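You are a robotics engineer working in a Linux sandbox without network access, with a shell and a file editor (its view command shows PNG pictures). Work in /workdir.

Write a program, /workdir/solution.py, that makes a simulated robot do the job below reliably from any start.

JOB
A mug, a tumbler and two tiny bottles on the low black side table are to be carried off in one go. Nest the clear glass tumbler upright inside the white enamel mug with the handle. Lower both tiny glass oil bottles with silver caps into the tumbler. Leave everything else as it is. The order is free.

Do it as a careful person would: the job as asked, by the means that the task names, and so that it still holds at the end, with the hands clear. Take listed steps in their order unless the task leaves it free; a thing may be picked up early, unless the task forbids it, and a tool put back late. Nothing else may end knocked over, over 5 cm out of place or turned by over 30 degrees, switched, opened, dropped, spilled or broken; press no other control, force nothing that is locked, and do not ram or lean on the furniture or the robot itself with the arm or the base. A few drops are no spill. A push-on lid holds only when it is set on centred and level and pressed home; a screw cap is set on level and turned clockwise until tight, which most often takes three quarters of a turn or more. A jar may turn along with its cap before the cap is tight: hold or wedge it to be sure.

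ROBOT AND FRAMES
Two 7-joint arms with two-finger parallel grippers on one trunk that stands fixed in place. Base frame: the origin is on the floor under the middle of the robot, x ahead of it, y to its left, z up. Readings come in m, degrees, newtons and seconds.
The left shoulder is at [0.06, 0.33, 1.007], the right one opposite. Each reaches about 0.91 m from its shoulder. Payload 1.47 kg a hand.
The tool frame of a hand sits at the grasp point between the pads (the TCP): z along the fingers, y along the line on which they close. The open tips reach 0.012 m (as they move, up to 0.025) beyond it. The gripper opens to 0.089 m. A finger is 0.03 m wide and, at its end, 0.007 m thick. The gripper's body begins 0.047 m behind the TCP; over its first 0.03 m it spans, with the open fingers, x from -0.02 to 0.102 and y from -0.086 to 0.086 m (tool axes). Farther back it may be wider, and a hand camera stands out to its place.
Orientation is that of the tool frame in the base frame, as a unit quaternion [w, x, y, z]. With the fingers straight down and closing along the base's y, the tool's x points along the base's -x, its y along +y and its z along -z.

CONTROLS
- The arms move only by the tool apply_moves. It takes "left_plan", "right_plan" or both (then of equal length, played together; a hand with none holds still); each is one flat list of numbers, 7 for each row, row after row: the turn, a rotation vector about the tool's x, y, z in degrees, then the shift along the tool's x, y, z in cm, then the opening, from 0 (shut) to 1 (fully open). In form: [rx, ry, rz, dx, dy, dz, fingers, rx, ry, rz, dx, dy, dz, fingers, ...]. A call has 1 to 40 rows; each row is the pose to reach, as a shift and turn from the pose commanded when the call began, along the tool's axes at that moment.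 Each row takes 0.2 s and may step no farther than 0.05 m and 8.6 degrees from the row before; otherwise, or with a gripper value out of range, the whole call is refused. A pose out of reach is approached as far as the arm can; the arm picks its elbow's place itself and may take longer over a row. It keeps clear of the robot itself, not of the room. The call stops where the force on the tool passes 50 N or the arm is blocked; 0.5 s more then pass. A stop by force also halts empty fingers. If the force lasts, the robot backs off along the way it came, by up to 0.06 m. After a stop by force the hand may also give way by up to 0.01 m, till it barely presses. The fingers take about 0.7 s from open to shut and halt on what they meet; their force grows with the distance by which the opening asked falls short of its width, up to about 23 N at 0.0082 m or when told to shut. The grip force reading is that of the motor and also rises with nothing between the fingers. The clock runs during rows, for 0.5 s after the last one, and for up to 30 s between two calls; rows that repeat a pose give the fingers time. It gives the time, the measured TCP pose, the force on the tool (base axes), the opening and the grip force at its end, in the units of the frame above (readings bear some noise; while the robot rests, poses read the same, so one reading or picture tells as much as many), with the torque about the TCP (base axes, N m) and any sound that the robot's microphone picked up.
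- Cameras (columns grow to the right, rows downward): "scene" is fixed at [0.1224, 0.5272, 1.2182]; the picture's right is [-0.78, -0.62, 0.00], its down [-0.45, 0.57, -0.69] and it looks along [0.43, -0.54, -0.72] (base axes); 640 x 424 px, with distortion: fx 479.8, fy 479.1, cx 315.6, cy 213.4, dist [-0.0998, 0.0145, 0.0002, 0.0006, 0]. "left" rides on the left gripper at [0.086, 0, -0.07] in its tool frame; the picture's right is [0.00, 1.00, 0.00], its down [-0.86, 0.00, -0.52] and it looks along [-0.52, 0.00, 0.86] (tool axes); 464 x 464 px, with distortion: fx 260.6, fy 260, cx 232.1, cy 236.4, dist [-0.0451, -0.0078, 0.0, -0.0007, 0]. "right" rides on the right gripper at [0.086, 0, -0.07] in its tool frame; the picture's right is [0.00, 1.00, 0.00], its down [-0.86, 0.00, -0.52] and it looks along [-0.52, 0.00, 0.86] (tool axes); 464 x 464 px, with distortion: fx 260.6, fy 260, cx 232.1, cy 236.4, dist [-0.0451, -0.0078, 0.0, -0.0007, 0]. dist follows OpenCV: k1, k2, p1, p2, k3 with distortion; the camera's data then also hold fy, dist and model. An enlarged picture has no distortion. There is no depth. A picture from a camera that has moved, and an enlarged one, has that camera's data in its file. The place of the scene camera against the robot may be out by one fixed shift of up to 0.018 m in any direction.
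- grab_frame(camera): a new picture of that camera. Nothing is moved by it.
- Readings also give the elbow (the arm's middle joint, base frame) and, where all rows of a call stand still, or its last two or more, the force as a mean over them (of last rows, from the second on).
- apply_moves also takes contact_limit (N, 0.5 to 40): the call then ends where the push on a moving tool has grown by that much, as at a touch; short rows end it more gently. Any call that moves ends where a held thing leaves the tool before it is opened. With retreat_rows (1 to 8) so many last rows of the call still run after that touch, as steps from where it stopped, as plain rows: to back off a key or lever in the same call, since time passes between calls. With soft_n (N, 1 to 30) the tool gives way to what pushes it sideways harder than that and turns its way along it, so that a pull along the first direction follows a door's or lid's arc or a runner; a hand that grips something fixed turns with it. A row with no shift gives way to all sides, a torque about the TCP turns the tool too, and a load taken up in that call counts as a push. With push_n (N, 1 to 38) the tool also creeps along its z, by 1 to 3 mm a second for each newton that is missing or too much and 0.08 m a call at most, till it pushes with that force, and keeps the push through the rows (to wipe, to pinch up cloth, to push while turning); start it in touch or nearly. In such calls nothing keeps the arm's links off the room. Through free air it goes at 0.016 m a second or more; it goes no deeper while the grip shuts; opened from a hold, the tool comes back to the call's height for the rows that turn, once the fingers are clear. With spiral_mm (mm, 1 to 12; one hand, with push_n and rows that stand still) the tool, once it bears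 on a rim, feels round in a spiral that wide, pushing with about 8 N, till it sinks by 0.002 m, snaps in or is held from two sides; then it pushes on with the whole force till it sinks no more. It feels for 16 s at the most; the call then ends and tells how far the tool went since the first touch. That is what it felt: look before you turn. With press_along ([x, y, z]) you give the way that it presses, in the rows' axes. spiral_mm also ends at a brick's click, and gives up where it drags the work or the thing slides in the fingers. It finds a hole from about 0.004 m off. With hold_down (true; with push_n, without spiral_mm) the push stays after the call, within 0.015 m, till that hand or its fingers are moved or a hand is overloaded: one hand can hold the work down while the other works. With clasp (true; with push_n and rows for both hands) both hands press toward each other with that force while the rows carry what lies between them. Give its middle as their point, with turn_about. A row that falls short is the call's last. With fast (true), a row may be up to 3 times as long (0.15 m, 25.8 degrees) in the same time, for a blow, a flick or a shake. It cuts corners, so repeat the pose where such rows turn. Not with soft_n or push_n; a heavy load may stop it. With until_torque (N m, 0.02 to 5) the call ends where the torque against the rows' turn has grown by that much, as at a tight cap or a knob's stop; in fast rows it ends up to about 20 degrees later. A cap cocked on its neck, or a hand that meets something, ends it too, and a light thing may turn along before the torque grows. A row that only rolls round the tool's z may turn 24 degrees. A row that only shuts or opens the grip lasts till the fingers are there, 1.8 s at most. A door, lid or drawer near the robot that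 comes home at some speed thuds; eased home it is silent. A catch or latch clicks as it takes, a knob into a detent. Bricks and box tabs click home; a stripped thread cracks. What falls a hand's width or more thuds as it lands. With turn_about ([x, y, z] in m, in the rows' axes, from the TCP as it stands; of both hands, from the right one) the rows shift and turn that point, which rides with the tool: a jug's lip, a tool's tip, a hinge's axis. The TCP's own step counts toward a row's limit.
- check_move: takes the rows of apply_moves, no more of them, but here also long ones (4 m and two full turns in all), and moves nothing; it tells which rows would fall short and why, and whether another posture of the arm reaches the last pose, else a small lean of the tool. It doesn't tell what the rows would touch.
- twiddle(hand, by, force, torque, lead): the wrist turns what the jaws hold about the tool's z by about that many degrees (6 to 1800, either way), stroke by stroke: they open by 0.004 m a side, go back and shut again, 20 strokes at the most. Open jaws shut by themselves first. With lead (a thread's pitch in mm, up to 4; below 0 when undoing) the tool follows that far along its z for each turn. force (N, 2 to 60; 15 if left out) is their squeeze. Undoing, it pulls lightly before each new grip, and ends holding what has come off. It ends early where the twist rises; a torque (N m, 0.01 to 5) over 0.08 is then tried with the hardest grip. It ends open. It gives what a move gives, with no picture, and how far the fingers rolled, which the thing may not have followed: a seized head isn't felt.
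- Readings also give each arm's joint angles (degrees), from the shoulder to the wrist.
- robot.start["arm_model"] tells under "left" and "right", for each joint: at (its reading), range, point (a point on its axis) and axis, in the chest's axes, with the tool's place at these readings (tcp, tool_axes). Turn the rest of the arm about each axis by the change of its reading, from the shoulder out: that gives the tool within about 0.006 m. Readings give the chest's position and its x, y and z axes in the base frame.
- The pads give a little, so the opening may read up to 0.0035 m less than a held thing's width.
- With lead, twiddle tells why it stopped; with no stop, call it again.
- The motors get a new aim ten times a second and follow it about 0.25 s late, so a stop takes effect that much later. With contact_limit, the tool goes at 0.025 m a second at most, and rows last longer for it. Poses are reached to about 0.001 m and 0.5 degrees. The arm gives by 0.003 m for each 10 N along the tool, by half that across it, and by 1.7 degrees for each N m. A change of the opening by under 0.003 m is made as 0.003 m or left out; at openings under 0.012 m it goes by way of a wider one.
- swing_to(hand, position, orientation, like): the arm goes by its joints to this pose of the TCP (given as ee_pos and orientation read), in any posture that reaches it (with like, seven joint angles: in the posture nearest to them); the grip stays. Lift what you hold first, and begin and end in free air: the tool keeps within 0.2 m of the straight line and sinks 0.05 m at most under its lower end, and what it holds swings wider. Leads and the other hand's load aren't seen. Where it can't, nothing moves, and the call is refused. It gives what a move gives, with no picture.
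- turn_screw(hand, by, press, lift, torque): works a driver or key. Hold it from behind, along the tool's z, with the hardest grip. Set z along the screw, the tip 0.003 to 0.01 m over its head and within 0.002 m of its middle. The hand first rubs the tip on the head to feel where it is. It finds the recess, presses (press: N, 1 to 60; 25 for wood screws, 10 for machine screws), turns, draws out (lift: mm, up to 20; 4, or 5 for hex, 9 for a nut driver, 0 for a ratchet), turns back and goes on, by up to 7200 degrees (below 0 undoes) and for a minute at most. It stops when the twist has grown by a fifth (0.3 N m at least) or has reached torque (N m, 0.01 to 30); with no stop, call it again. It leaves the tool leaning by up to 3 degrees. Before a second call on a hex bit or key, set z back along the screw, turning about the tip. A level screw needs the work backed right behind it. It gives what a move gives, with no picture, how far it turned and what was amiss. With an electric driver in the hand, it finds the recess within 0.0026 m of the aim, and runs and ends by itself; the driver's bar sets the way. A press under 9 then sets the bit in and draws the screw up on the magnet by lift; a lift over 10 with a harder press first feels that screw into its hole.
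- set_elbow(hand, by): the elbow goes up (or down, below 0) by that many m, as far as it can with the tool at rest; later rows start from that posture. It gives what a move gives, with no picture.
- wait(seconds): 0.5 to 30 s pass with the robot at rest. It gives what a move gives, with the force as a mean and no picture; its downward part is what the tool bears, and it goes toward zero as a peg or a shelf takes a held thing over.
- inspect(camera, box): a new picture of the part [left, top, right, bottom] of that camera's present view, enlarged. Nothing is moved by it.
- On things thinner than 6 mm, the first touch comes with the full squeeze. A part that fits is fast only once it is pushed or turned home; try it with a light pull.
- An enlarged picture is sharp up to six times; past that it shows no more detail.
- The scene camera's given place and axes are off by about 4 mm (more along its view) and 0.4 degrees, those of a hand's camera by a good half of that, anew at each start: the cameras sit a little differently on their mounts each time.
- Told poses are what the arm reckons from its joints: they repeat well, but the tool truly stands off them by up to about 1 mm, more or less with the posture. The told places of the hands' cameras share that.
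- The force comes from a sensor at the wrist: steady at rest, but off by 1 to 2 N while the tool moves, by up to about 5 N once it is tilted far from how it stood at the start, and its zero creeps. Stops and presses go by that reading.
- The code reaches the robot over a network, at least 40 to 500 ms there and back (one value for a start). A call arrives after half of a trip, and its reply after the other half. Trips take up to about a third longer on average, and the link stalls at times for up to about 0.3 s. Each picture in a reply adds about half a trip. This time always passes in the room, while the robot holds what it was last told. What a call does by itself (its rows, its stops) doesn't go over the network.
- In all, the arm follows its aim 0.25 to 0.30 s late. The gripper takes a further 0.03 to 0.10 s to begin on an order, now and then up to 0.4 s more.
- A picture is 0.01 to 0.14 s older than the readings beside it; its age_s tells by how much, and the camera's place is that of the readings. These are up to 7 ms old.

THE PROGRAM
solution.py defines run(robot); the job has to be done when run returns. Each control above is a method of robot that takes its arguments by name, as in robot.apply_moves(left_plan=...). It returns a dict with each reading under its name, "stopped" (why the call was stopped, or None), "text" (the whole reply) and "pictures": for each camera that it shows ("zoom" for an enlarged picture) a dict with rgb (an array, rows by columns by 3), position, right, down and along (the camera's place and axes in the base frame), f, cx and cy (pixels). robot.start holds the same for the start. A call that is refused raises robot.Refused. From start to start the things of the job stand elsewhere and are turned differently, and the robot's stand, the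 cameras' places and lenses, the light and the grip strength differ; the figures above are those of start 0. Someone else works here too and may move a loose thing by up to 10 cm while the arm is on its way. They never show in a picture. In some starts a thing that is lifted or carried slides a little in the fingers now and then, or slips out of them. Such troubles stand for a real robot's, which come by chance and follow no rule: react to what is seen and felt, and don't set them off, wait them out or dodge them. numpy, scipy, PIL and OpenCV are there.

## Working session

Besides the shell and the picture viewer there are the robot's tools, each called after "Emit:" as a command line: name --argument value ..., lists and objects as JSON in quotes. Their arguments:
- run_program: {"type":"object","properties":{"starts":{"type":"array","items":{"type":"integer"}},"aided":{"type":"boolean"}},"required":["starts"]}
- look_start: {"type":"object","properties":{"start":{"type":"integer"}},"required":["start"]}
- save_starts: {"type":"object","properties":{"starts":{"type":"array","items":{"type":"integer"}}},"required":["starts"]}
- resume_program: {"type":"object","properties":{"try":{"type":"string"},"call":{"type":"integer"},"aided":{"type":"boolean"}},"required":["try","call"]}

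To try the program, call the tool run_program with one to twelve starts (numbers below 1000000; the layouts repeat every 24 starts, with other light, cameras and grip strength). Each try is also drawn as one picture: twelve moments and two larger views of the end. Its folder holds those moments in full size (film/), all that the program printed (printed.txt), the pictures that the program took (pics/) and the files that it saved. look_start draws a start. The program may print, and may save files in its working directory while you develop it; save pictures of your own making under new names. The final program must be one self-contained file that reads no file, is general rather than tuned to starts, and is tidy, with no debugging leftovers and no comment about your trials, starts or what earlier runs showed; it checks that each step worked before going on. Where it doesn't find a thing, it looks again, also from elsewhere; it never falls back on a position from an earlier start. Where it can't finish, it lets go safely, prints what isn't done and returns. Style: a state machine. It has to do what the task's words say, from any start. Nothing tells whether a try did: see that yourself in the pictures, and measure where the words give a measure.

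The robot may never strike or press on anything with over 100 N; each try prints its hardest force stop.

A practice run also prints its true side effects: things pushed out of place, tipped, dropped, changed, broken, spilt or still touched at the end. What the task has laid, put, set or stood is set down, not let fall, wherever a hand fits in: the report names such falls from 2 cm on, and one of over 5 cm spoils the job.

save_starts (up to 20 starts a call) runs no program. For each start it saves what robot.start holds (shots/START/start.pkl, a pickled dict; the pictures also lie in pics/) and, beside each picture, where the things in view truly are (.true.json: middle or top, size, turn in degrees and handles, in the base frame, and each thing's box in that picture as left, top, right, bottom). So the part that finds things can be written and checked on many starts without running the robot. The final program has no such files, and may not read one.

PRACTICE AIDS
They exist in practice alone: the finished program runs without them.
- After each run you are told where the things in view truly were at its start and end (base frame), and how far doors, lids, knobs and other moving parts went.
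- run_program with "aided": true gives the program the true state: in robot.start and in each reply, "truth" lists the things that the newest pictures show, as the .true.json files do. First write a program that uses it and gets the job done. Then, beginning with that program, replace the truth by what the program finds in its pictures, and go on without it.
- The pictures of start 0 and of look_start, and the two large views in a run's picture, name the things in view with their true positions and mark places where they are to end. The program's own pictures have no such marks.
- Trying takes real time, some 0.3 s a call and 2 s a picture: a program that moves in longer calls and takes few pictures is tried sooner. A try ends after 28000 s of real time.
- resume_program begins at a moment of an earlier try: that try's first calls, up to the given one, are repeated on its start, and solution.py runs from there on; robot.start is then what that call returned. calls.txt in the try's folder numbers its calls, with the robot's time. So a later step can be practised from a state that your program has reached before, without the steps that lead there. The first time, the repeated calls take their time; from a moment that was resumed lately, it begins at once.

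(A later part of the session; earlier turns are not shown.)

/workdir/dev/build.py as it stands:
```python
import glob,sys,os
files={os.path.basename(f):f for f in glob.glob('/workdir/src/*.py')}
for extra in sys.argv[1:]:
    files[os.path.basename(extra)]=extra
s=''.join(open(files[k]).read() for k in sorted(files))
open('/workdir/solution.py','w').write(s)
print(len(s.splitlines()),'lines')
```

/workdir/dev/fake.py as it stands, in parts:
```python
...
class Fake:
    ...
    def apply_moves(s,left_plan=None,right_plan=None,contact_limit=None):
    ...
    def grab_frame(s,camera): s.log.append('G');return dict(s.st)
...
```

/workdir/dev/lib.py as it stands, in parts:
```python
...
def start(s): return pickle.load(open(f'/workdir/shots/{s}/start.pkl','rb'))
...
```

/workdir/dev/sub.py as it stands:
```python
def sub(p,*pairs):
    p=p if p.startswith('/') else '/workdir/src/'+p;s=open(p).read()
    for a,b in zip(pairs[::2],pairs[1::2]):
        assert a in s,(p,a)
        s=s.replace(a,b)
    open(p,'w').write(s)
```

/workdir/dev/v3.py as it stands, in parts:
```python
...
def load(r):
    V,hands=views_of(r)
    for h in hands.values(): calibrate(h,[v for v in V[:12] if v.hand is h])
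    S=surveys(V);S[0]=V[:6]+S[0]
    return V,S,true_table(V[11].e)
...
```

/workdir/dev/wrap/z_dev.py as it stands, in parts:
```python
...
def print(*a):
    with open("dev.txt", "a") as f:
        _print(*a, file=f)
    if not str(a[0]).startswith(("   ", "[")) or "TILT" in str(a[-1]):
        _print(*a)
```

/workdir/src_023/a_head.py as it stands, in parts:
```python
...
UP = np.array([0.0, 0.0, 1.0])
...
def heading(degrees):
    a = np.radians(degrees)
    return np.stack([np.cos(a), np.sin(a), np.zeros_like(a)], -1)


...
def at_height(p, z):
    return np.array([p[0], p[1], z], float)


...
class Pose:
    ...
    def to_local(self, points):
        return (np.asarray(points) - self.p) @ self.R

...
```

View /workdir/dev/t.jpg

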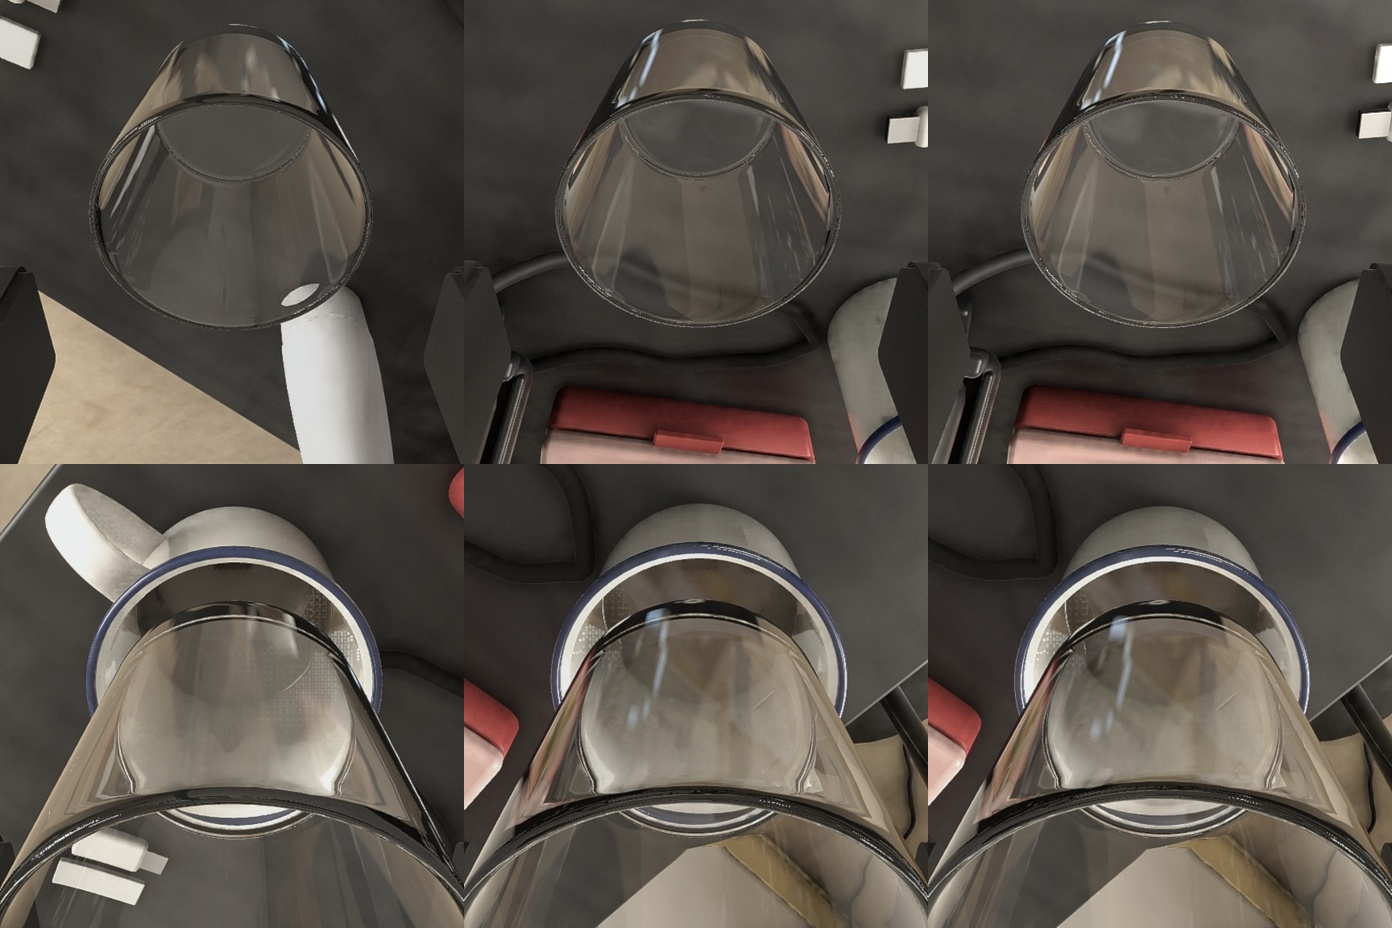

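```bash
cd /workdir; cat > solution.py <<'EOF'
import numpy as np
def show(r):
    print(r["text"][:60].replace("\n"," "),r.get("stopped"),r["left_ee_pos"],r["left_contact_force"],r["left_torque"],r.get("left_mean force"),r["left_opening"])
def run(robot):
    show(robot.start)
    for k in range(4):
        rows=[]
        for j in range(1,7): rows+=[0,0,0,0,0,0.3*j,0.071/0.0889]
        r=robot.apply_moves(left_plan=rows,contact_limit=4.0);show(r)
        r=robot.apply_moves(left_plan=[0,0,0,0,0,0,0.071/0.0889]*3);show(r)
        r=robot.grab_frame(camera="left")
        for t in r["truth"]:
            if t["name"] in("tumbler","enamel mug"): print(t["name"],t["centre"],t["tilt"],t["yaw"],t["foot_top_z"])
        if r["left_ee_pos"][2]<0.585: break
EOF
```

```text
(no output)
```

Emit:
resume_program --try "024_start248" --call 41 --aided true

```text
start 248: the program crashed; ended at 73 s after 3 calls; force stops 0; side effects: glass is still touched; picture: runs/026_start248/film.png
truly, at the start (base frame, m): tumbler middle [0.53, 0.212, 0.496], turned -31.0 degrees; enamel mug middle [0.491, 0.4, 0.49], turned 135.0 degrees; small oil bottle middle [0.718, -0.011, 0.461], turned -135.0 degrees; small oil bottle middle [0.7, 0.028, 0.47], turned -135.0 degrees; mixer channel one pan knob middle [0.794, -0.087, 0.81], turned to -0.0 degrees (shut -135.0, open 135.0); mixer channel two pan knob middle [0.813, -0.106, 0.81], turned to -0.0 degrees (shut -135.0, open 135.0); mixer channel one bass knob middle [0.817, -0.064, 0.82], turned to -0.0 degrees (shut -135.0, open 135.0); mixer channel three pan knob middle [0.833, -0.126, 0.81], turned to -0.0 degrees (shut -135.0, open 135.0); mixer channel two bass knob middle [0.837, -0.083, 0.82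], turned to -0.0 degrees (shut -135.0, open 135.0); mixer channel one mid knob middle [0.841, -0.04, 0.83], turned to -0.0 degrees (shut -135.0, open 135.0); mixer channel one treble knob middle [0.864, -0.017, 0.841], turned to -0.0 degrees (shut -135.0, open 135.0); wire head massager middle [0.762, 0.066, 0.585], turned -135.0 degrees; mixer channel one cue knob middle [0.887, 0.006, 0.851], turned to -135.0 degrees (shut -135.0, open 135.0); hand cream tube middle [0.578, 0.088, 0.553], turned -75.0 degrees; mixer channel one gain knob middle [0.91, 0.029, 0.861], turned to -0.0 degrees (shut -135.0, open 135.0); oil bottle cap middle [0.7, 0.028, 0.495], turned -135.0 degrees
truly, at the end (base frame, m): tumbler middle [0.501, 0.384, 0.559], turned -31.0 degrees; enamel mug middle [0.489, 0.393, 0.49], turned 134.0 degrees; small oil bottle middle [0.718, -0.011, 0.461], turned -135.0 degrees; small oil bottle middle [0.7, 0.028, 0.47], turned -135.0 degrees; bag of cashews middle [0.67, 0.42, 0.503]; memory stick middle [0.44, 0.269, 0.454], turned -25.0 degrees; handset cord middle [0.617, 0.302, 0.462]; drive case lid middle [0.675, 0.42, 0.485], turned to -0.0 degrees (shut 0.0, open 110.0); cable marker middle [0.424, 0.248, 0.452], turned -115.0 degrees; drive case middle [0.675, 0.421, 0.464], turned -42.0 degrees; phone handset middle [0.729, 0.284, 0.586], turned -47.0 degrees; phone line middle [0.639, 0.554, 0.446]; side table middle [0.633, 0.251, 0.225], turned -135.0 degrees; floor lamp middle [0.311, 0.58, 0.904], turned -45.0 degrees; hand cream tube middle [0.578, 0.088, 0.553], turned -75.0 degrees; desk phone middle [0.792, 0.244, 0.556], turned -47.0 degrees
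truly, parts that move: mixer channel one pan knob turns from -135 (shut) to 135 (open) degrees: -0 at the start, -0 to -0 on the way, -0 at the end; mixer channel two pan knob turns from -135 (shut) to 135 (open) degrees: -0 at the start, -0 to -0 on the way, -0 at the end; mixer channel one bass knob turns from -135 (shut) to 135 (open) degrees: -0 at the start, -0 to -0 on the way, -0 at the end; mixer channel three pan knob turns from -135 (shut) to 135 (open) degrees: -0 at the start, -0 to -0 on the way, -0 at the end; mixer channel two bass knob turns from -135 (shut) to 135 (open) degrees: -0 at the start, -0 to -0 on the way, -0 at the end; mixer channel one mid knob turns from -135 (shut) to 135 (open) degrees: -0 at the start, -0 to -0 on the way, -0 at the end; mixer channel one treble knob turns from -135 (shut) to 135 (open) degrees: -0 at the start, -0 to -0 on the way, -0 at the end; mixer channel one cue knob turns from -135 (shut) to 135 (open) degrees: -135 at the start, -135 to -135 on the way, -135 at the end
clock: 69.9 left_ee_pos: [0.5008, 0.3886, 0.599] left_orient stopped in row 8 (left hand): the force on the tool changed by as much as was asked; the commanded pose now lies on the row's line, as far along as the tool got [0.5008, 0.3886, 0.599] [0.0, 0.1, -2.9] [-0.01, 0.0, -0.01] None 0.0792
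clock: 71.1 left_ee_pos: [0.5002, 0.3884, 0.5978] left_orien stopped in row 3 (left hand): the force on the tool changed by as much as was asked; the commanded pose now lies on the row's line, as far along as the tool got [0.5002, 0.3884, 0.5978] [-0.1, -0.2, -2.9] [0.04, -0.01, -0.01] None 0.0792
clock: 72.4 left_ee_pos: [0.5012, 0.3891, 0.5977] left_orien None [0.5012, 0.3891, 0.5977] [-0.3, -0.1, -3.1] [0.03, -0.05, -0.01] [-0.18, 0.18, -3.14] 0.0792
tumbler [0.501, 0.384, 0.559] 5 -31.0 [0.508, 0.609]
enamel mug [0.489, 0.393, 0.49] 0 134.0 [0.45, 0.53]
Traceback (most recent call last):
  File "solution.py", line 14, in run
    if r["left_ee_pos"][2]<0.585: break
       ~^^^^^^^^^^^^^^^
KeyError: 'left_ee_pos'
```

```bash
cd /workdir; cat > solution.py <<'EOF'
import numpy as np
def show(r):
    print(bool(r.get("stopped")),r["left_ee_pos"],r["left_contact_force"],r["left_torque"],r.get("left_mean force"),r["left_opening"])
def look(robot):
    r=robot.grab_frame(camera="left")
    print("     ",*[(t["name"][:3],t["centre"],t["tilt"],t["yaw"],t["foot_top_z"][0]) for t in r["truth"] if t["name"] in("tumbler","enamel mug")])
def run(robot):
    show(robot.start);look(robot)
    for k in range(9):
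        r=robot.apply_moves(left_plan=[0,0,0,0,0,1.2 if k==0 else 0.2,0.071/0.0889]*4);show(r)
        look(robot)
EOF
```

```text
(no output)
```

Emit:
resume_program --try "024_start248" --call 40 --aided true

```text
start 248: the program ran to its end; ended at 84 s after 19 calls; force stops 0; side effects: glass is still touched; picture: runs/027_start248/film.png
truly, at the start (base frame, m): tumbler middle [0.53, 0.212, 0.496], turned -31.0 degrees; enamel mug middle [0.491, 0.4, 0.49], turned 135.0 degrees; small oil bottle middle [0.718, -0.011, 0.461], turned -135.0 degrees; small oil bottle middle [0.7, 0.028, 0.47], turned -135.0 degrees; mixer channel one pan knob middle [0.794, -0.087, 0.81], turned to -0.0 degrees (shut -135.0, open 135.0); mixer channel two pan knob middle [0.813, -0.106, 0.81], turned to -0.0 degrees (shut -135.0, open 135.0); mixer channel one bass knob middle [0.817, -0.064, 0.82], turned to -0.0 degrees (shut -135.0, open 135.0); mixer channel three pan knob middle [0.833, -0.126, 0.81], turned to -0.0 degrees (shut -135.0, open 135.0); mixer channel two bass knob middle [0.837, -0.083, 0.82], turned to -0.0 degrees (shut -135.0, open 135.0); mixer channel one mid knob middle [0.841, -0.04, 0.83], turned to -0.0 degrees (shut -135.0, open 135.0); mixer channel one treble knob middle [0.864, -0.017, 0.841], turned to -0.0 degrees (shut -135.0, open 135.0); wire head massager middle [0.762, 0.066, 0.585], turned -135.0 degrees; mixer channel one cue knob middle [0.887, 0.006, 0.851], turned to -135.0 degrees (shut -135.0, open 135.0); hand cream tube middle [0.578, 0.088, 0.553], turned -75.0 degrees; mixer channel one gain knob middle [0.91, 0.029, 0.861], turned to -0.0 degrees (shut -135.0, open 135.0); oil bottle cap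 middle [0.7, 0.028, 0.495], turned -135.0 degrees
truly, at the end (base frame, m): tumbler middle [0.501, 0.388, 0.551], turned -31.0 degrees; enamel mug middle [0.49, 0.399, 0.49], turned 135.0 degrees; small oil bottle middle [0.718, -0.011, 0.461], turned -135.0 degrees; small oil bottle middle [0.7, 0.028, 0.47], turned -135.0 degrees; memory stick middle [0.44, 0.269, 0.454], turned -25.0 degrees; bag of cashews middle [0.67, 0.42, 0.503]; handset cord middle [0.617, 0.302, 0.462]; drive case lid middle [0.675, 0.42, 0.485], turned to -0.0 degrees (shut 0.0, open 110.0); cable marker middle [0.424, 0.248, 0.452], turned -115.0 degrees; drive case middle [0.675, 0.421, 0.464], turned -42.0 degrees; phone handset middle [0.729, 0.284, 0.586], turned -47.0 degrees; phone line middle [0.639, 0.554, 0.446]; side table middle [0.633, 0.251, 0.225], turned -135.0 degrees; floor lamp middle [0.311, 0.58, 0.904], turned -45.0 degrees; hand cream tube middle [0.578, 0.088, 0.553], turned -75.0 degrees; desk phone middle [0.792, 0.244, 0.556], turned -47.0 degrees
truly, parts that move: mixer channel one pan knob turns from -135 (shut) to 135 (open) degrees: -0 at the start, -0 to -0 on the way, -0 at the end; mixer channel two pan knob turns from -135 (shut) to 135 (open) degrees: -0 at the start, -0 to -0 on the way, -0 at the end; mixer channel one bass knob turns from -135 (shut) to 135 (open) degrees: -0 at the start, -0 to -0 on the way, -0 at the end; mixer channel three pan knob turns from -135 (shut) to 135 (open) degrees: -0 at the start, -0 to -0 on the way, -0 at the end; mixer channel two bass knob turns from -135 (shut) to 135 (open) degrees: -0 at the start, -0 to -0 on the way, -0 at the end; mixer channel one mid knob turns from -135 (shut) to 135 (open) degrees: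 -0 at the start, -0 to -0 on the way, -0 at the end; mixer channel one treble knob turns from -135 (shut) to 135 (open) degrees: -0 at the start, -0 to -0 on the way, -0 at the end; mixer channel one cue knob turns from -135 (shut) to 135 (open) degrees: -135 at the start, -135 to -135 on the way, -135 at the end
False [0.5004, 0.3894, 0.6185] [0.3, 0.1, -2.8] [-0.02, 0.04, -0.01] [0.39, 0.15, -2.91] 0.0792
      ('tum', [0.5, 0.388, 0.579], 0, -31.0, 0.533) ('ena', [0.491, 0.4, 0.49], 0, 135.0, 0.45)
False [0.4999, 0.3889, 0.6063] [0.3, 0.1, -3.0] [-0.02, 0.05, -0.01] [0.37, 0.05, -3.13] 0.0792
      ('tum', [0.5, 0.388, 0.567], 0, -31.0, 0.521) ('ena', [0.491, 0.399, 0.49], 0, 135.0, 0.45)
False [0.5004, 0.3895, 0.6047] [-0.1, -0.1, -3.0] [0.01, -0.02, -0.01] [0.01, 0.05, -3.05] 0.0792
      ('tum', [0.501, 0.388, 0.565], 0, -31.0, 0.519) ('ena', [0.491, 0.399, 0.49], 0, 135.0, 0.45)
False [0.5002, 0.3896, 0.6023] [0.0, -0.3, -3.0] [0.04, 0.0, -0.01] [-0.05, -0.13, -3.08] 0.0792
      ('tum', [0.5, 0.388, 0.563], 0, -31.0, 0.517) ('ena', [0.491, 0.399, 0.49], 0, 135.0, 0.45)
False [0.5002, 0.3892, 0.6005] [0.1, 0.2, -2.9] [-0.04, 0.01, -0.01] [0.04, 0.24, -3.03] 0.0792
      ('tum', [0.5, 0.388, 0.561], 0, -31.0, 0.515) ('ena', [0.491, 0.399, 0.49], 0, 135.0, 0.45)
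False [0.5003, 0.3895, 0.5987] [0.1, 0.1, -2.9] [0.0, -0.04, -0.01] [0.07, 0.02, -2.9] 0.0792
      ('tum', [0.5, 0.389, 0.559], 0, -31.0, 0.513) ('ena', [0.491, 0.399, 0.49], 0, 135.0, 0.45)
False [0.5003, 0.3893, 0.5966] [0.0, 0.4, -2.7] [-0.05, -0.03, -0.01] [-0.04, 0.3, -2.75] 0.0792
      ('tum', [0.5, 0.388, 0.557], 0, -31.0, 0.511) ('ena', [0.491, 0.399, 0.49], 0, 135.0, 0.45)
False [0.5004, 0.3895, 0.5949] [0.3, 0.4, -3.0] [-0.04, 0.0, 0.0] [0.35, 0.34, -2.87] 0.0792
      ('tum', [0.5, 0.388, 0.555], 0, -31.0, 0.509) ('ena', [0.491, 0.399, 0.49], 0, 135.0, 0.45)
False [0.5009, 0.3887, 0.5919] [-0.1, 0.3, -2.5] [-0.04, -0.02, 0.0] [0.13, 0.41, -2.67] 0.0792
      ('tum', [0.501, 0.388, 0.553], 0, -31.0, 0.506) ('ena', [0.49, 0.399, 0.49], 0, 135.0, 0.45)
False [0.5009, 0.3887, 0.5899] [-0.1, 0.2, -2.8] [-0.03, -0.02, -0.01] [0.01, 0.2, -2.77] 0.0792
      ('tum', [0.501, 0.388, 0.551], 0, -31.0, 0.505) ('ena', [0.49, 0.399, 0.49], 0, 135.0, 0.45)
```

```bash
cd /workdir; cat > solution.py <<'EOF'
import numpy as np
def show(r):
    print(r.get("stopped") and r["stopped"][:20],r["left_ee_pos"],r["left_contact_force"],r["left_torque"],r.get("left_mean force"),r["left_opening"])
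def look(robot):
    r=robot.grab_frame(camera="left")
    print("     ",*[(t["name"][:3],t["centre"],t["tilt"],t["yaw"],t["foot_top_z"][0]) for t in r["truth"] if t["name"] in("tumbler","enamel mug")])
def run(robot):
    f=0.071/0.0889
    for k in range(4):
        rows=[]
        for j in range(1,13): rows+=[0,0,0,0,0,0.29*j,f]
        r=robot.apply_moves(left_plan=rows,contact_limit=4.0);show(r);look(robot)
        up=(r["left_ee_pos"][2]-0.6185)*100
        r=robot.apply_moves(left_plan=[0,0,0,0,0,up/2,f,0,0,0,0,0,up,f]);show(r)
EOF
```

```text
(no output)
```

Emit:
resume_program --try "024_start248" --call 40 --aided true

```text
start 248: the program ran to its end; ended at 85 s after 12 calls; force stops 0; side effects: glass is still touched; picture: runs/028_start248/film.png
truly, at the start (base frame, m): tumbler middle [0.53, 0.212, 0.496], turned -31.0 degrees; enamel mug middle [0.491, 0.4, 0.49], turned 135.0 degrees; small oil bottle middle [0.718, -0.011, 0.461], turned -135.0 degrees; small oil bottle middle [0.7, 0.028, 0.47], turned -135.0 degrees; mixer channel one pan knob middle [0.794, -0.087, 0.81], turned to -0.0 degrees (shut -135.0, open 135.0); mixer channel two pan knob middle [0.813, -0.106, 0.81], turned to -0.0 degrees (shut -135.0, open 135.0); mixer channel one bass knob middle [0.817, -0.064, 0.82], turned to -0.0 degrees (shut -135.0, open 135.0); mixer channel three pan knob middle [0.833, -0.126, 0.81], turned to -0.0 degrees (shut -135.0, open 135.0); mixer channel two bass knob middle [0.837, -0.083, 0.82], turned to -0.0 degrees (shut -135.0, open 135.0); mixer channel one mid knob middle [0.841, -0.04, 0.83], turned to -0.0 degrees (shut -135.0, open 135.0); mixer channel one treble knob middle [0.864, -0.017, 0.841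], turned to -0.0 degrees (shut -135.0, open 135.0); wire head massager middle [0.762, 0.066, 0.585], turned -135.0 degrees; mixer channel one cue knob middle [0.887, 0.006, 0.851], turned to -135.0 degrees (shut -135.0, open 135.0); hand cream tube middle [0.578, 0.088, 0.553], turned -75.0 degrees; mixer channel one gain knob middle [0.91, 0.029, 0.861], turned to -0.0 degrees (shut -135.0, open 135.0); oil bottle cap middle [0.7, 0.028, 0.495], turned -135.0 degrees
truly, at the end (base frame, m): tumbler middle [0.5, 0.388, 0.58], turned -31.0 degrees; enamel mug middle [0.49, 0.399, 0.49], turned 134.0 degrees; small oil bottle middle [0.718, -0.011, 0.461], turned -135.0 degrees; small oil bottle middle [0.7, 0.028, 0.47], turned -135.0 degrees; bag of cashews middle [0.67, 0.42, 0.503]; memory stick middle [0.44, 0.269, 0.454], turned -25.0 degrees; handset cord middle [0.617, 0.302, 0.462]; drive case lid middle [0.675, 0.42, 0.485], turned to -0.0 degrees (shut 0.0, open 110.0); cable marker middle [0.424, 0.248, 0.452], turned -115.0 degrees; drive case middle [0.675, 0.421, 0.464], turned -42.0 degrees; phone handset middle [0.729, 0.284, 0.586], turned -47.0 degrees; phone line middle [0.639, 0.554, 0.446]; floor lamp middle [0.311, 0.58, 0.904], turned -45.0 degrees; side table middle [0.633, 0.251, 0.225], turned -135.0 degrees; hand cream tube middle [0.578, 0.088, 0.553], turned -75.0 degrees; desk phone middle [0.792, 0.244, 0.556], turned -47.0 degrees
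truly, parts that move: mixer channel one pan knob turns from -135 (shut) to 135 (open) degrees: -0 at the start, -0 to -0 on the way, -0 at the end; mixer channel two pan knob turns from -135 (shut) to 135 (open) degrees: -0 at the start, -0 to -0 on the way, -0 at the end; mixer channel one bass knob turns from -135 (shut) to 135 (open) degrees: -0 at the start, -0 to -0 on the way, -0 at the end; mixer channel three pan knob turns from -135 (shut) to 135 (open) degrees: -0 at the start, -0 to -0 on the way, -0 at the end; mixer channel two bass knob turns from -135 (shut) to 135 (open) degrees: -0 at the start, -0 to -0 on the way, -0 at the end; mixer channel one mid knob turns from -135 (shut) to 135 (open) degrees: -0 at the start, -0 to -0 on the way, -0 at the end; mixer channel one treble knob turns from -135 (shut) to 135 (open) degrees: -0 at the start, -0 to -0 on the way, -0 at the end; mixer channel one cue knob turns from -135 (shut) to 135 (open) degrees: -135 at the start, -135 to -135 on the way, -135 at the end
stopped in row 9 (le [0.5005, 0.3894, 0.599] [0.3, 0.3, -3.0] [-0.05, 0.04, -0.01] None 0.0792
      ('tum', [0.501, 0.388, 0.56], 0, -31.0, 0.514) ('ena', [0.49, 0.399, 0.49], 0, 134.0, 0.45)
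None [0.4996, 0.3892, 0.6184] [0.1, 0.2, -3.0] [-0.03, 0.0, -0.01] None 0.0792
None [0.5004, 0.3888, 0.5838] [0.0, 0.1, -3.0] [-0.01, 0.0, -0.01] None 0.0792
      ('tum', [0.5, 0.388, 0.544], 0, -31.0, 0.498) ('ena', [0.49, 0.399, 0.49], 0, 134.0, 0.45)
None [0.5001, 0.389, 0.6181] [0.0, -0.1, -2.9] [0.01, -0.01, -0.01] None 0.0792
None [0.5006, 0.389, 0.5834] [0.3, 0.3, -2.7] [-0.04, 0.04, 0.0] None 0.0792
      ('tum', [0.5, 0.388, 0.544], 0, -31.0, 0.498) ('ena', [0.49, 0.399, 0.49], 0, 134.0, 0.45)
None [0.4998, 0.3889, 0.6189] [-0.3, 0.1, -3.0] [-0.01, -0.04, -0.01] None 0.0792
None [0.4999, 0.3889, 0.5837] [0.3, 0.0, -3.2] [0.0, 0.04, -0.01] None 0.0792
      ('tum', [0.5, 0.388, 0.544], 0, -31.0, 0.498) ('ena', [0.49, 0.399, 0.49], 0, 134.0, 0.45)
None [0.5, 0.3894, 0.6192] [0.2, 0.3, -2.9] [-0.04, 0.02, -0.01] None 0.0792
```

```bash
cd /workdir/dev; cat > wrap/zz_probe.py <<'EOF'


def run(robot):
    import pickle as pk
    readings = dict(pk.load(open("/workdir/shots/8/start.pkl", "rb"))) if False else None
    r = dict(robot.start)
    def pose(): return Pose(np.array(r["left_ee_pos"]), Rotation.from_quat(np.roll(r["left_orientation"], -1)).as_matrix())
    def go(p, n=3):
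        d = 100 * pose().to_local(p)
        r.update(robot.apply_moves(left_plan=[0, 0, 0, *d.tolist(), 0.071 / 0.0889] * n))
        return r["left_mean force"][2]
    def look():
        t = robot.grab_frame(camera="left")["truth"]
        return [(x["name"][:3], x["centre"], x["tilt"], x["yaw"], x["foot_top_z"][0]) for x in t if x["name"] in ("tumbler", "enamel mug")]
    c = np.array([0.5015, 0.3905, 0.603])
    for rad, yaw in ((0.0035, 0), (0.0035, 90), (0.0035, 180), (0.0035, 270), (0.0025, 45), (0.0025, 135), (0.0025, 225), (0.0025, 315)):
        p = c + rad * heading(yaw)
        go(at_height(pose().p, 0.603)); go(p); free = go(p); tr = []
        for k in range(11):
            f = go(pose().p - 0.0007 * UP)
            tr.append(f"{f - free:.1f}")
            if f > free + 1.0:
                break
        print(rad, yaw, pose().p, *tr, r["left_torque"], *look())
EOF
python3 build.py wrap/zz_probe.py
```

```text
1630 lines
```

Emit:
resume_program --try "024_start248" --call 40 --aided true

```text
start 248: the program ran to its end; ended at 178 s after 91 calls; force stops 0; side effects: glass is still touched; picture: runs/029_start248/film.png
truly, at the start (base frame, m): tumbler middle [0.53, 0.212, 0.496], turned -31.0 degrees; enamel mug middle [0.491, 0.4, 0.49], turned 135.0 degrees; small oil bottle middle [0.718, -0.011, 0.461], turned -135.0 degrees; small oil bottle middle [0.7, 0.028, 0.47], turned -135.0 degrees; mixer channel one pan knob middle [0.794, -0.087, 0.81], turned to -0.0 degrees (shut -135.0, open 135.0); mixer channel two pan knob middle [0.813, -0.106, 0.81], turned to -0.0 degrees (shut -135.0, open 135.0); mixer channel one bass knob middle [0.817, -0.064, 0.82], turned to -0.0 degrees (shut -135.0, open 135.0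); mixer channel three pan knob middle [0.833, -0.126, 0.81], turned to -0.0 degrees (shut -135.0, open 135.0); mixer channel two bass knob middle [0.837, -0.083, 0.82], turned to -0.0 degrees (shut -135.0, open 135.0); mixer channel one mid knob middle [0.841, -0.04, 0.83], turned to -0.0 degrees (shut -135.0, open 135.0); mixer channel one treble knob middle [0.864, -0.017, 0.841], turned to -0.0 degrees (shut -135.0, open 135.0); wire head massager middle [0.762, 0.066, 0.585], turned -135.0 degrees; mixer channel one cue knob middle [0.887, 0.006, 0.851], turned to -135.0 degrees (shut -135.0, open 135.0); hand cream tube middle [0.578, 0.088, 0.553], turned -75.0 degrees; mixer channel one gain knob middle [0.91, 0.029, 0.861], turned to -0.0 degrees (shut -135.0, open 135.0); oil bottle cap middle [0.7, 0.028, 0.495], turned -135.0 degrees
truly, at the end (base frame, m): tumbler middle [0.503, 0.387, 0.556], turned -31.0 degrees; enamel mug middle [0.491, 0.398, 0.49], turned 137.0 degrees; small oil bottle middle [0.718, -0.011, 0.461], turned -135.0 degrees; small oil bottle middle [0.7, 0.028, 0.47], turned -135.0 degrees; bag of cashews middle [0.67, 0.42, 0.503]; memory stick middle [0.44, 0.269, 0.454], turned -25.0 degrees; handset cord middle [0.617, 0.302, 0.462]; drive case lid middle [0.675, 0.42, 0.485], turned to -0.0 degrees (shut 0.0, open 110.0); cable marker middle [0.424, 0.248, 0.452], turned -115.0 degrees; drive case middle [0.675, 0.421, 0.464], turned -42.0 degrees; phone handset middle [0.729, 0.284, 0.586], turned -47.0 degrees; phone line middle [0.639, 0.554, 0.446]; side table middle [0.633, 0.251, 0.225], turned -135.0 degrees; floor lamp middle [0.311, 0.58, 0.904], turned -45.0 degrees; hand cream tube middle [0.578, 0.088, 0.553],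 turned -75.0 degrees; desk phone middle [0.792, 0.244, 0.556], turned -47.0 degrees
truly, parts that move: mixer channel one pan knob turns from -135 (shut) to 135 (open) degrees: -0 at the start, -0 to -0 on the way, -0 at the end; mixer channel two pan knob turns from -135 (shut) to 135 (open) degrees: -0 at the start, -0 to -0 on the way, -0 at the end; mixer channel one bass knob turns from -135 (shut) to 135 (open) degrees: -0 at the start, -0 to -0 on the way, -0 at the end; mixer channel three pan knob turns from -135 (shut) to 135 (open) degrees: -0 at the start, -0 to -0 on the way, -0 at the end; mixer channel two bass knob turns from -135 (shut) to 135 (open) degrees: -0 at the start, -0 to -0 on the way, -0 at the end; mixer channel one mid knob turns from -135 (shut) to 135 (open) degrees: -0 at the start, -0 to -0 on the way, -0 at the end; mixer channel one treble knob turns from -135 (shut) to 135 (open) degrees: -0 at the start, -0 to -0 on the way, -0 at the end; mixer channel one cue knob turns from -135 (shut) to 135 (open) degrees: -135 at the start, -135 to -135 on the way, -135 at the end
0.0035 0 [0.505  0.3904 0.5993] -0.1 0.1 0.2 0.2 1.1 [-0.01, 0.07, -0.01] ('tum', [0.505, 0.389, 0.56], 0, -31.0, 0.514) ('ena', [0.493, 0.399, 0.49], 0, 137.0, 0.45)
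0.0035 90 [0.5015 0.3935 0.5994] 0.2 0.3 0.1 0.0 0.0 0.8 2.5 [0.02, 0.02, 0.0] ('tum', [0.501, 0.393, 0.56], 0, -31.0, 0.514) ('ena', [0.491, 0.402, 0.49], 0, 137.0, 0.45)
0.0035 180 [0.4979 0.3906 0.5993] 0.0 0.3 0.2 0.2 0.1 1.4 [-0.05, 0.04, 0.0] ('tum', [0.498, 0.39, 0.56], 0, -31.0, 0.514) ('ena', [0.488, 0.401, 0.49], 0, 138.0, 0.45)
0.0035 270 [0.5019 0.3868 0.5992] 0.1 0.0 0.0 -0.0 -0.2 1.2 [-0.11, -0.01, -0.01] ('tum', [0.502, 0.386, 0.56], 0, -31.0, 0.514) ('ena', [0.49, 0.397, 0.49], 0, 137.0, 0.45)
0.0025 45 [0.5029 0.3922 0.5992] 0.0 0.2 0.2 0.0 -0.1 -0.2 1.2 [-0.02, 0.02, 0.0] ('tum', [0.503, 0.391, 0.56], 0, -31.0, 0.514) ('ena', [0.491, 0.4, 0.49], 0, 138.0, 0.45)
0.0025 135 [0.4995 0.3923 0.5957] 0.1 0.2 0.4 0.4 0.7 0.8 0.6 0.5 0.5 0.4 0.5 [-0.03, 0.01, 0.0] ('tum', [0.5, 0.391, 0.556], 0, -31.0, 0.51) ('ena', [0.49, 0.401, 0.49], 0, 137.0, 0.45)
0.0025 225 [0.5    0.3891 0.5992] 0.2 0.4 0.4 0.3 0.4 1.8 [-0.01, 0.04, -0.01] ('tum', [0.5, 0.388, 0.56], 0, -31.0, 0.514) ('ena', [0.49, 0.4, 0.49], 0, 136.0, 0.45)
0.0025 315 [0.5029 0.3883 0.5957] 0.2 0.3 0.5 0.4 0.4 0.3 0.4 0.5 0.7 0.8 0.8 [0.0, 0.06, -0.01] ('tum', [0.503, 0.387, 0.556], 0, -31.0, 0.51) ('ena', [0.491, 0.398, 0.49], 0, 137.0, 0.45)
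```

```bash
cd /workdir/dev; python3 - <<'EOF'
from sub import sub
sub('/workdir/dev/wrap/zz_probe.py',
"""    for rad, yaw in ((0.0035, 0), (0.0035, 90), (0.0035, 180), (0.0035, 270), (0.0025, 45), (0.0025, 135), (0.0025, 225), (0.0025, 315)):
        p = c + rad * heading(yaw)
        go(at_height(pose().p, 0.603)); go(p); free = go(p); tr = []
        for k in range(11):
""","""    c[2] = 0.604
    for rad, yaw in [(s, a) for s in (0.001, 0.0015, 0.002) for a in (0, 180, 90, 270, 45, 225)]:
        p = c + 0.0035 * heading(yaw)
        go(at_height(pose().p, 0.604)); go(p); go(p)
        rows = []
        for q in [p + rad * heading(a) for a in range(0, 390, 30)] + [p]:
            rows += [0, 0, 0, *(100 * pose().to_local(q)).tolist(), 0.071 / 0.0889]
        r.update(robot.apply_moves(left_plan=rows))
        free = go(p); tr = []
        for k in range(12):
""")
EOF
python3 build.py wrap/zz_probe.py
```

```text
1636 lines
```

Emit:
resume_program --try "024_start248" --call 40 --aided true

```text
start 248: the program ran to its end; ended at 488 s after 306 calls; force stops 0; side effects: glass is still touched; picture: runs/030_start248/film.png
truly, at the start (base frame, m): tumbler middle [0.53, 0.212, 0.496], turned -31.0 degrees; enamel mug middle [0.491, 0.4, 0.49], turned 135.0 degrees; small oil bottle middle [0.718, -0.011, 0.461], turned -135.0 degrees; small oil bottle middle [0.7, 0.028, 0.47], turned -135.0 degrees; mixer channel one pan knob middle [0.794, -0.087, 0.81], turned to -0.0 degrees (shut -135.0, open 135.0); mixer channel two pan knob middle [0.813, -0.106, 0.81], turned to -0.0 degrees (shut -135.0, open 135.0); mixer channel one bass knob middle [0.817, -0.064, 0.82], turned to -0.0 degrees (shut -135.0, open 135.0); mixer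 channel three pan knob middle [0.833, -0.126, 0.81], turned to -0.0 degrees (shut -135.0, open 135.0); mixer channel two bass knob middle [0.837, -0.083, 0.82], turned to -0.0 degrees (shut -135.0, open 135.0); mixer channel one mid knob middle [0.841, -0.04, 0.83], turned to -0.0 degrees (shut -135.0, open 135.0); mixer channel one treble knob middle [0.864, -0.017, 0.841], turned to -0.0 degrees (shut -135.0, open 135.0); wire head massager middle [0.762, 0.066, 0.585], turned -135.0 degrees; mixer channel one cue knob middle [0.887, 0.006, 0.851], turned to -135.0 degrees (shut -135.0, open 135.0); hand cream tube middle [0.578, 0.088, 0.553], turned -75.0 degrees; mixer channel one gain knob middle [0.91, 0.029, 0.861], turned to -0.0 degrees (shut -135.0, open 135.0); oil bottle cap middle [0.7, 0.028, 0.495], turned -135.0 degrees
truly, at the end (base frame, m): tumbler middle [0.499, 0.387, 0.556], turned -31.0 degrees; enamel mug middle [0.485, 0.394, 0.49], turned 150.0 degrees; small oil bottle middle [0.718, -0.011, 0.461], turned -135.0 degrees; small oil bottle middle [0.7, 0.028, 0.47], turned -135.0 degrees; memory stick middle [0.44, 0.269, 0.454], turned -25.0 degrees; bag of cashews middle [0.67, 0.42, 0.503]; handset cord middle [0.617, 0.302, 0.462]; drive case lid middle [0.675, 0.42, 0.485], turned to -0.0 degrees (shut 0.0, open 110.0); cable marker middle [0.424, 0.248, 0.452], turned -115.0 degrees; drive case middle [0.675, 0.421, 0.464], turned -42.0 degrees; phone handset middle [0.729, 0.284, 0.586], turned -47.0 degrees; phone line middle [0.639, 0.554, 0.446]; side table middle [0.633, 0.251, 0.225], turned -135.0 degrees; floor lamp middle [0.311, 0.58, 0.904], turned -45.0 degrees; hand cream tube middle [0.578, 0.088, 0.553], turned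 -75.0 degrees; desk phone middle [0.792, 0.244, 0.556], turned -47.0 degrees
truly, parts that move: mixer channel one pan knob turns from -135 (shut) to 135 (open) degrees: -0 at the start, -0 to -0 on the way, -0 at the end; mixer channel two pan knob turns from -135 (shut) to 135 (open) degrees: -0 at the start, -0 to -0 on the way, -0 at the end; mixer channel one bass knob turns from -135 (shut) to 135 (open) degrees: -0 at the start, -0 to -0 on the way, -0 at the end; mixer channel three pan knob turns from -135 (shut) to 135 (open) degrees: -0 at the start, -0 to -0 on the way, -0 at the end; mixer channel two bass knob turns from -135 (shut) to 135 (open) degrees: -0 at the start, -0 to -0 on the way, -0 at the end; mixer channel one mid knob turns from -135 (shut) to 135 (open) degrees: -0 at the start, -0 to -0 on the way, -0 at the end; mixer channel one treble knob turns from -135 (shut) to 135 (open) degrees: -0 at the start, -0 to -0 on the way, -0 at the end; mixer channel one cue knob turns from -135 (shut) to 135 (open) degrees: -135 at the start, -135 to -135 on the way, -135 at the end
0 0.2 0.2 0.2 0.2 0.2 1.6 [-0.06, 0.04, -0.01] ('tum', [0.499, 0.387, 0.56], 0, -31.0, 0.514) ('ena', [0.488, 0.398, 0.49], 0, 137.0, 0.45)
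0.0015 0 [0.5049 0.3899 0.5951] 0.2 0.1 -0.0 0.1 0.0 0.1 -0.1 -0.1 -0.1 -0.2 -0.5 -0.3 [-0.05, 0.07, -0.01] ('tum', [0.505, 0.389, 0.556], 0, -31.0, 0.51) ('ena', [0.493, 0.398, 0.49], 0, 140.0, 0.45)
0.0015 180 [0.4979 0.3904 0.5957] 0.1 0.2 0.0 -0.1 0.3 0.4 0.4 0.2 0.4 0.5 0.6 0.4 [-0.06, 0.02, -0.01] ('tum', [0.498, 0.389, 0.556], 0, -31.0, 0.51) ('ena', [0.487, 0.399, 0.49], 0, 142.0, 0.45)
0.0015 90 [0.5008 0.3935 0.5961] 0.1 0.1 0.0 0.0 -0.0 0.1 0.3 0.4 -0.0 -0.1 -0.1 -0.1 [-0.02, 0.03, -0.01] ('tum', [0.501, 0.392, 0.557], 0, -31.0, 0.511) ('ena', [0.489, 0.402, 0.49], 0, 143.0, 0.45)
0.0015 270 [0.5009 0.3874 0.5961] -0.0 -0.2 -0.1 -0.3 -0.4 -0.2 -0.4 -0.3 -0.3 -0.2 -0.2 -0.1 [-0.02, -0.01, -0.01] ('tum', [0.501, 0.386, 0.557], 0, -31.0, 0.51) ('ena', [0.49, 0.396, 0.49], 0, 142.0, 0.45)
0.0015 45 [0.503 0.393 0.595] -0.1 -0.1 -0.3 -0.4 -0.2 -0.2 -0.2 -0.2 0.0 0.1 0.0 0.1 [-0.01, 0.04, -0.01] ('tum', [0.503, 0.392, 0.556], 0, -31.0, 0.51) ('ena', [0.492, 0.401, 0.49], 0, 141.0, 0.45)
0.0015 225 [0.4989 0.3877 0.5991] 0.0 0.1 0.1 0.1 0.1 0.1 0.5 2.3 [-0.03, 0.09, -0.03] ('tum', [0.499, 0.387, 0.56], 0, -31.0, 0.514) ('ena', [0.489, 0.397, 0.49], 0, 140.0, 0.45)
0.002 0 [0.5046 0.3908 0.5955] 0.1 0.1 0.1 0.1 0.1 0.1 0.1 0.1 -0.2 -0.3 -0.3 -0.2 [0.01, 0.09, -0.01] ('tum', [0.504, 0.39, 0.556], 0, -31.0, 0.51) ('ena', [0.493, 0.398, 0.49], 0, 143.0, 0.45)
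0.002 180 [0.4977 0.3901 0.5956] 0.0 0.0 0.2 0.3 0.3 0.3 0.3 0.2 0.2 0.2 0.1 0.0 [0.07, 0.09, -0.02] ('tum', [0.498, 0.389, 0.556], 0, -31.0, 0.51) ('ena', [0.486, 0.399, 0.49], 0, 145.0, 0.45)
0.002 90 [0.5015 0.3942 0.5963] -0.1 0.1 0.2 0.1 0.1 0.3 0.5 0.5 0.5 0.2 0.1 0.3 [0.04, 0.09, -0.01] ('tum', [0.502, 0.393, 0.557], 0, -31.0, 0.511) ('ena', [0.489, 0.401, 0.49], 0, 147.0, 0.45)
0.002 270 [0.5013 0.3868 0.5955] 0.0 0.1 0.3 0.4 0.5 0.3 0.3 0.6 0.4 0.2 0.2 0.2 [-0.01, -0.03, -0.01] ('tum', [0.501, 0.386, 0.556], 0, -31.0, 0.51) ('ena', [0.489, 0.394, 0.49], 0, 146.0, 0.45)
0.002 45 [0.5036 0.3927 0.5948] -0.0 -0.1 0.0 0.1 -0.1 -0.0 0.1 0.0 0.1 -0.1 0.0 -0.1 [0.04, 0.02, -0.01] ('tum', [0.503, 0.392, 0.556], 0, -31.0, 0.509) ('ena', [0.492, 0.4, 0.49], 0, 149.0, 0.45)
0.002 225 [0.4991 0.3878 0.5957] -0.0 0.1 0.3 0.2 0.3 0.3 0.4 0.5 0.3 0.0 0.3 0.4 [0.01, 0.06, -0.01] ('tum', [0.499, 0.387, 0.556], 0, -31.0, 0.51) ('ena', [0.485, 0.394, 0.49], 0, 150.0, 0.45)
```

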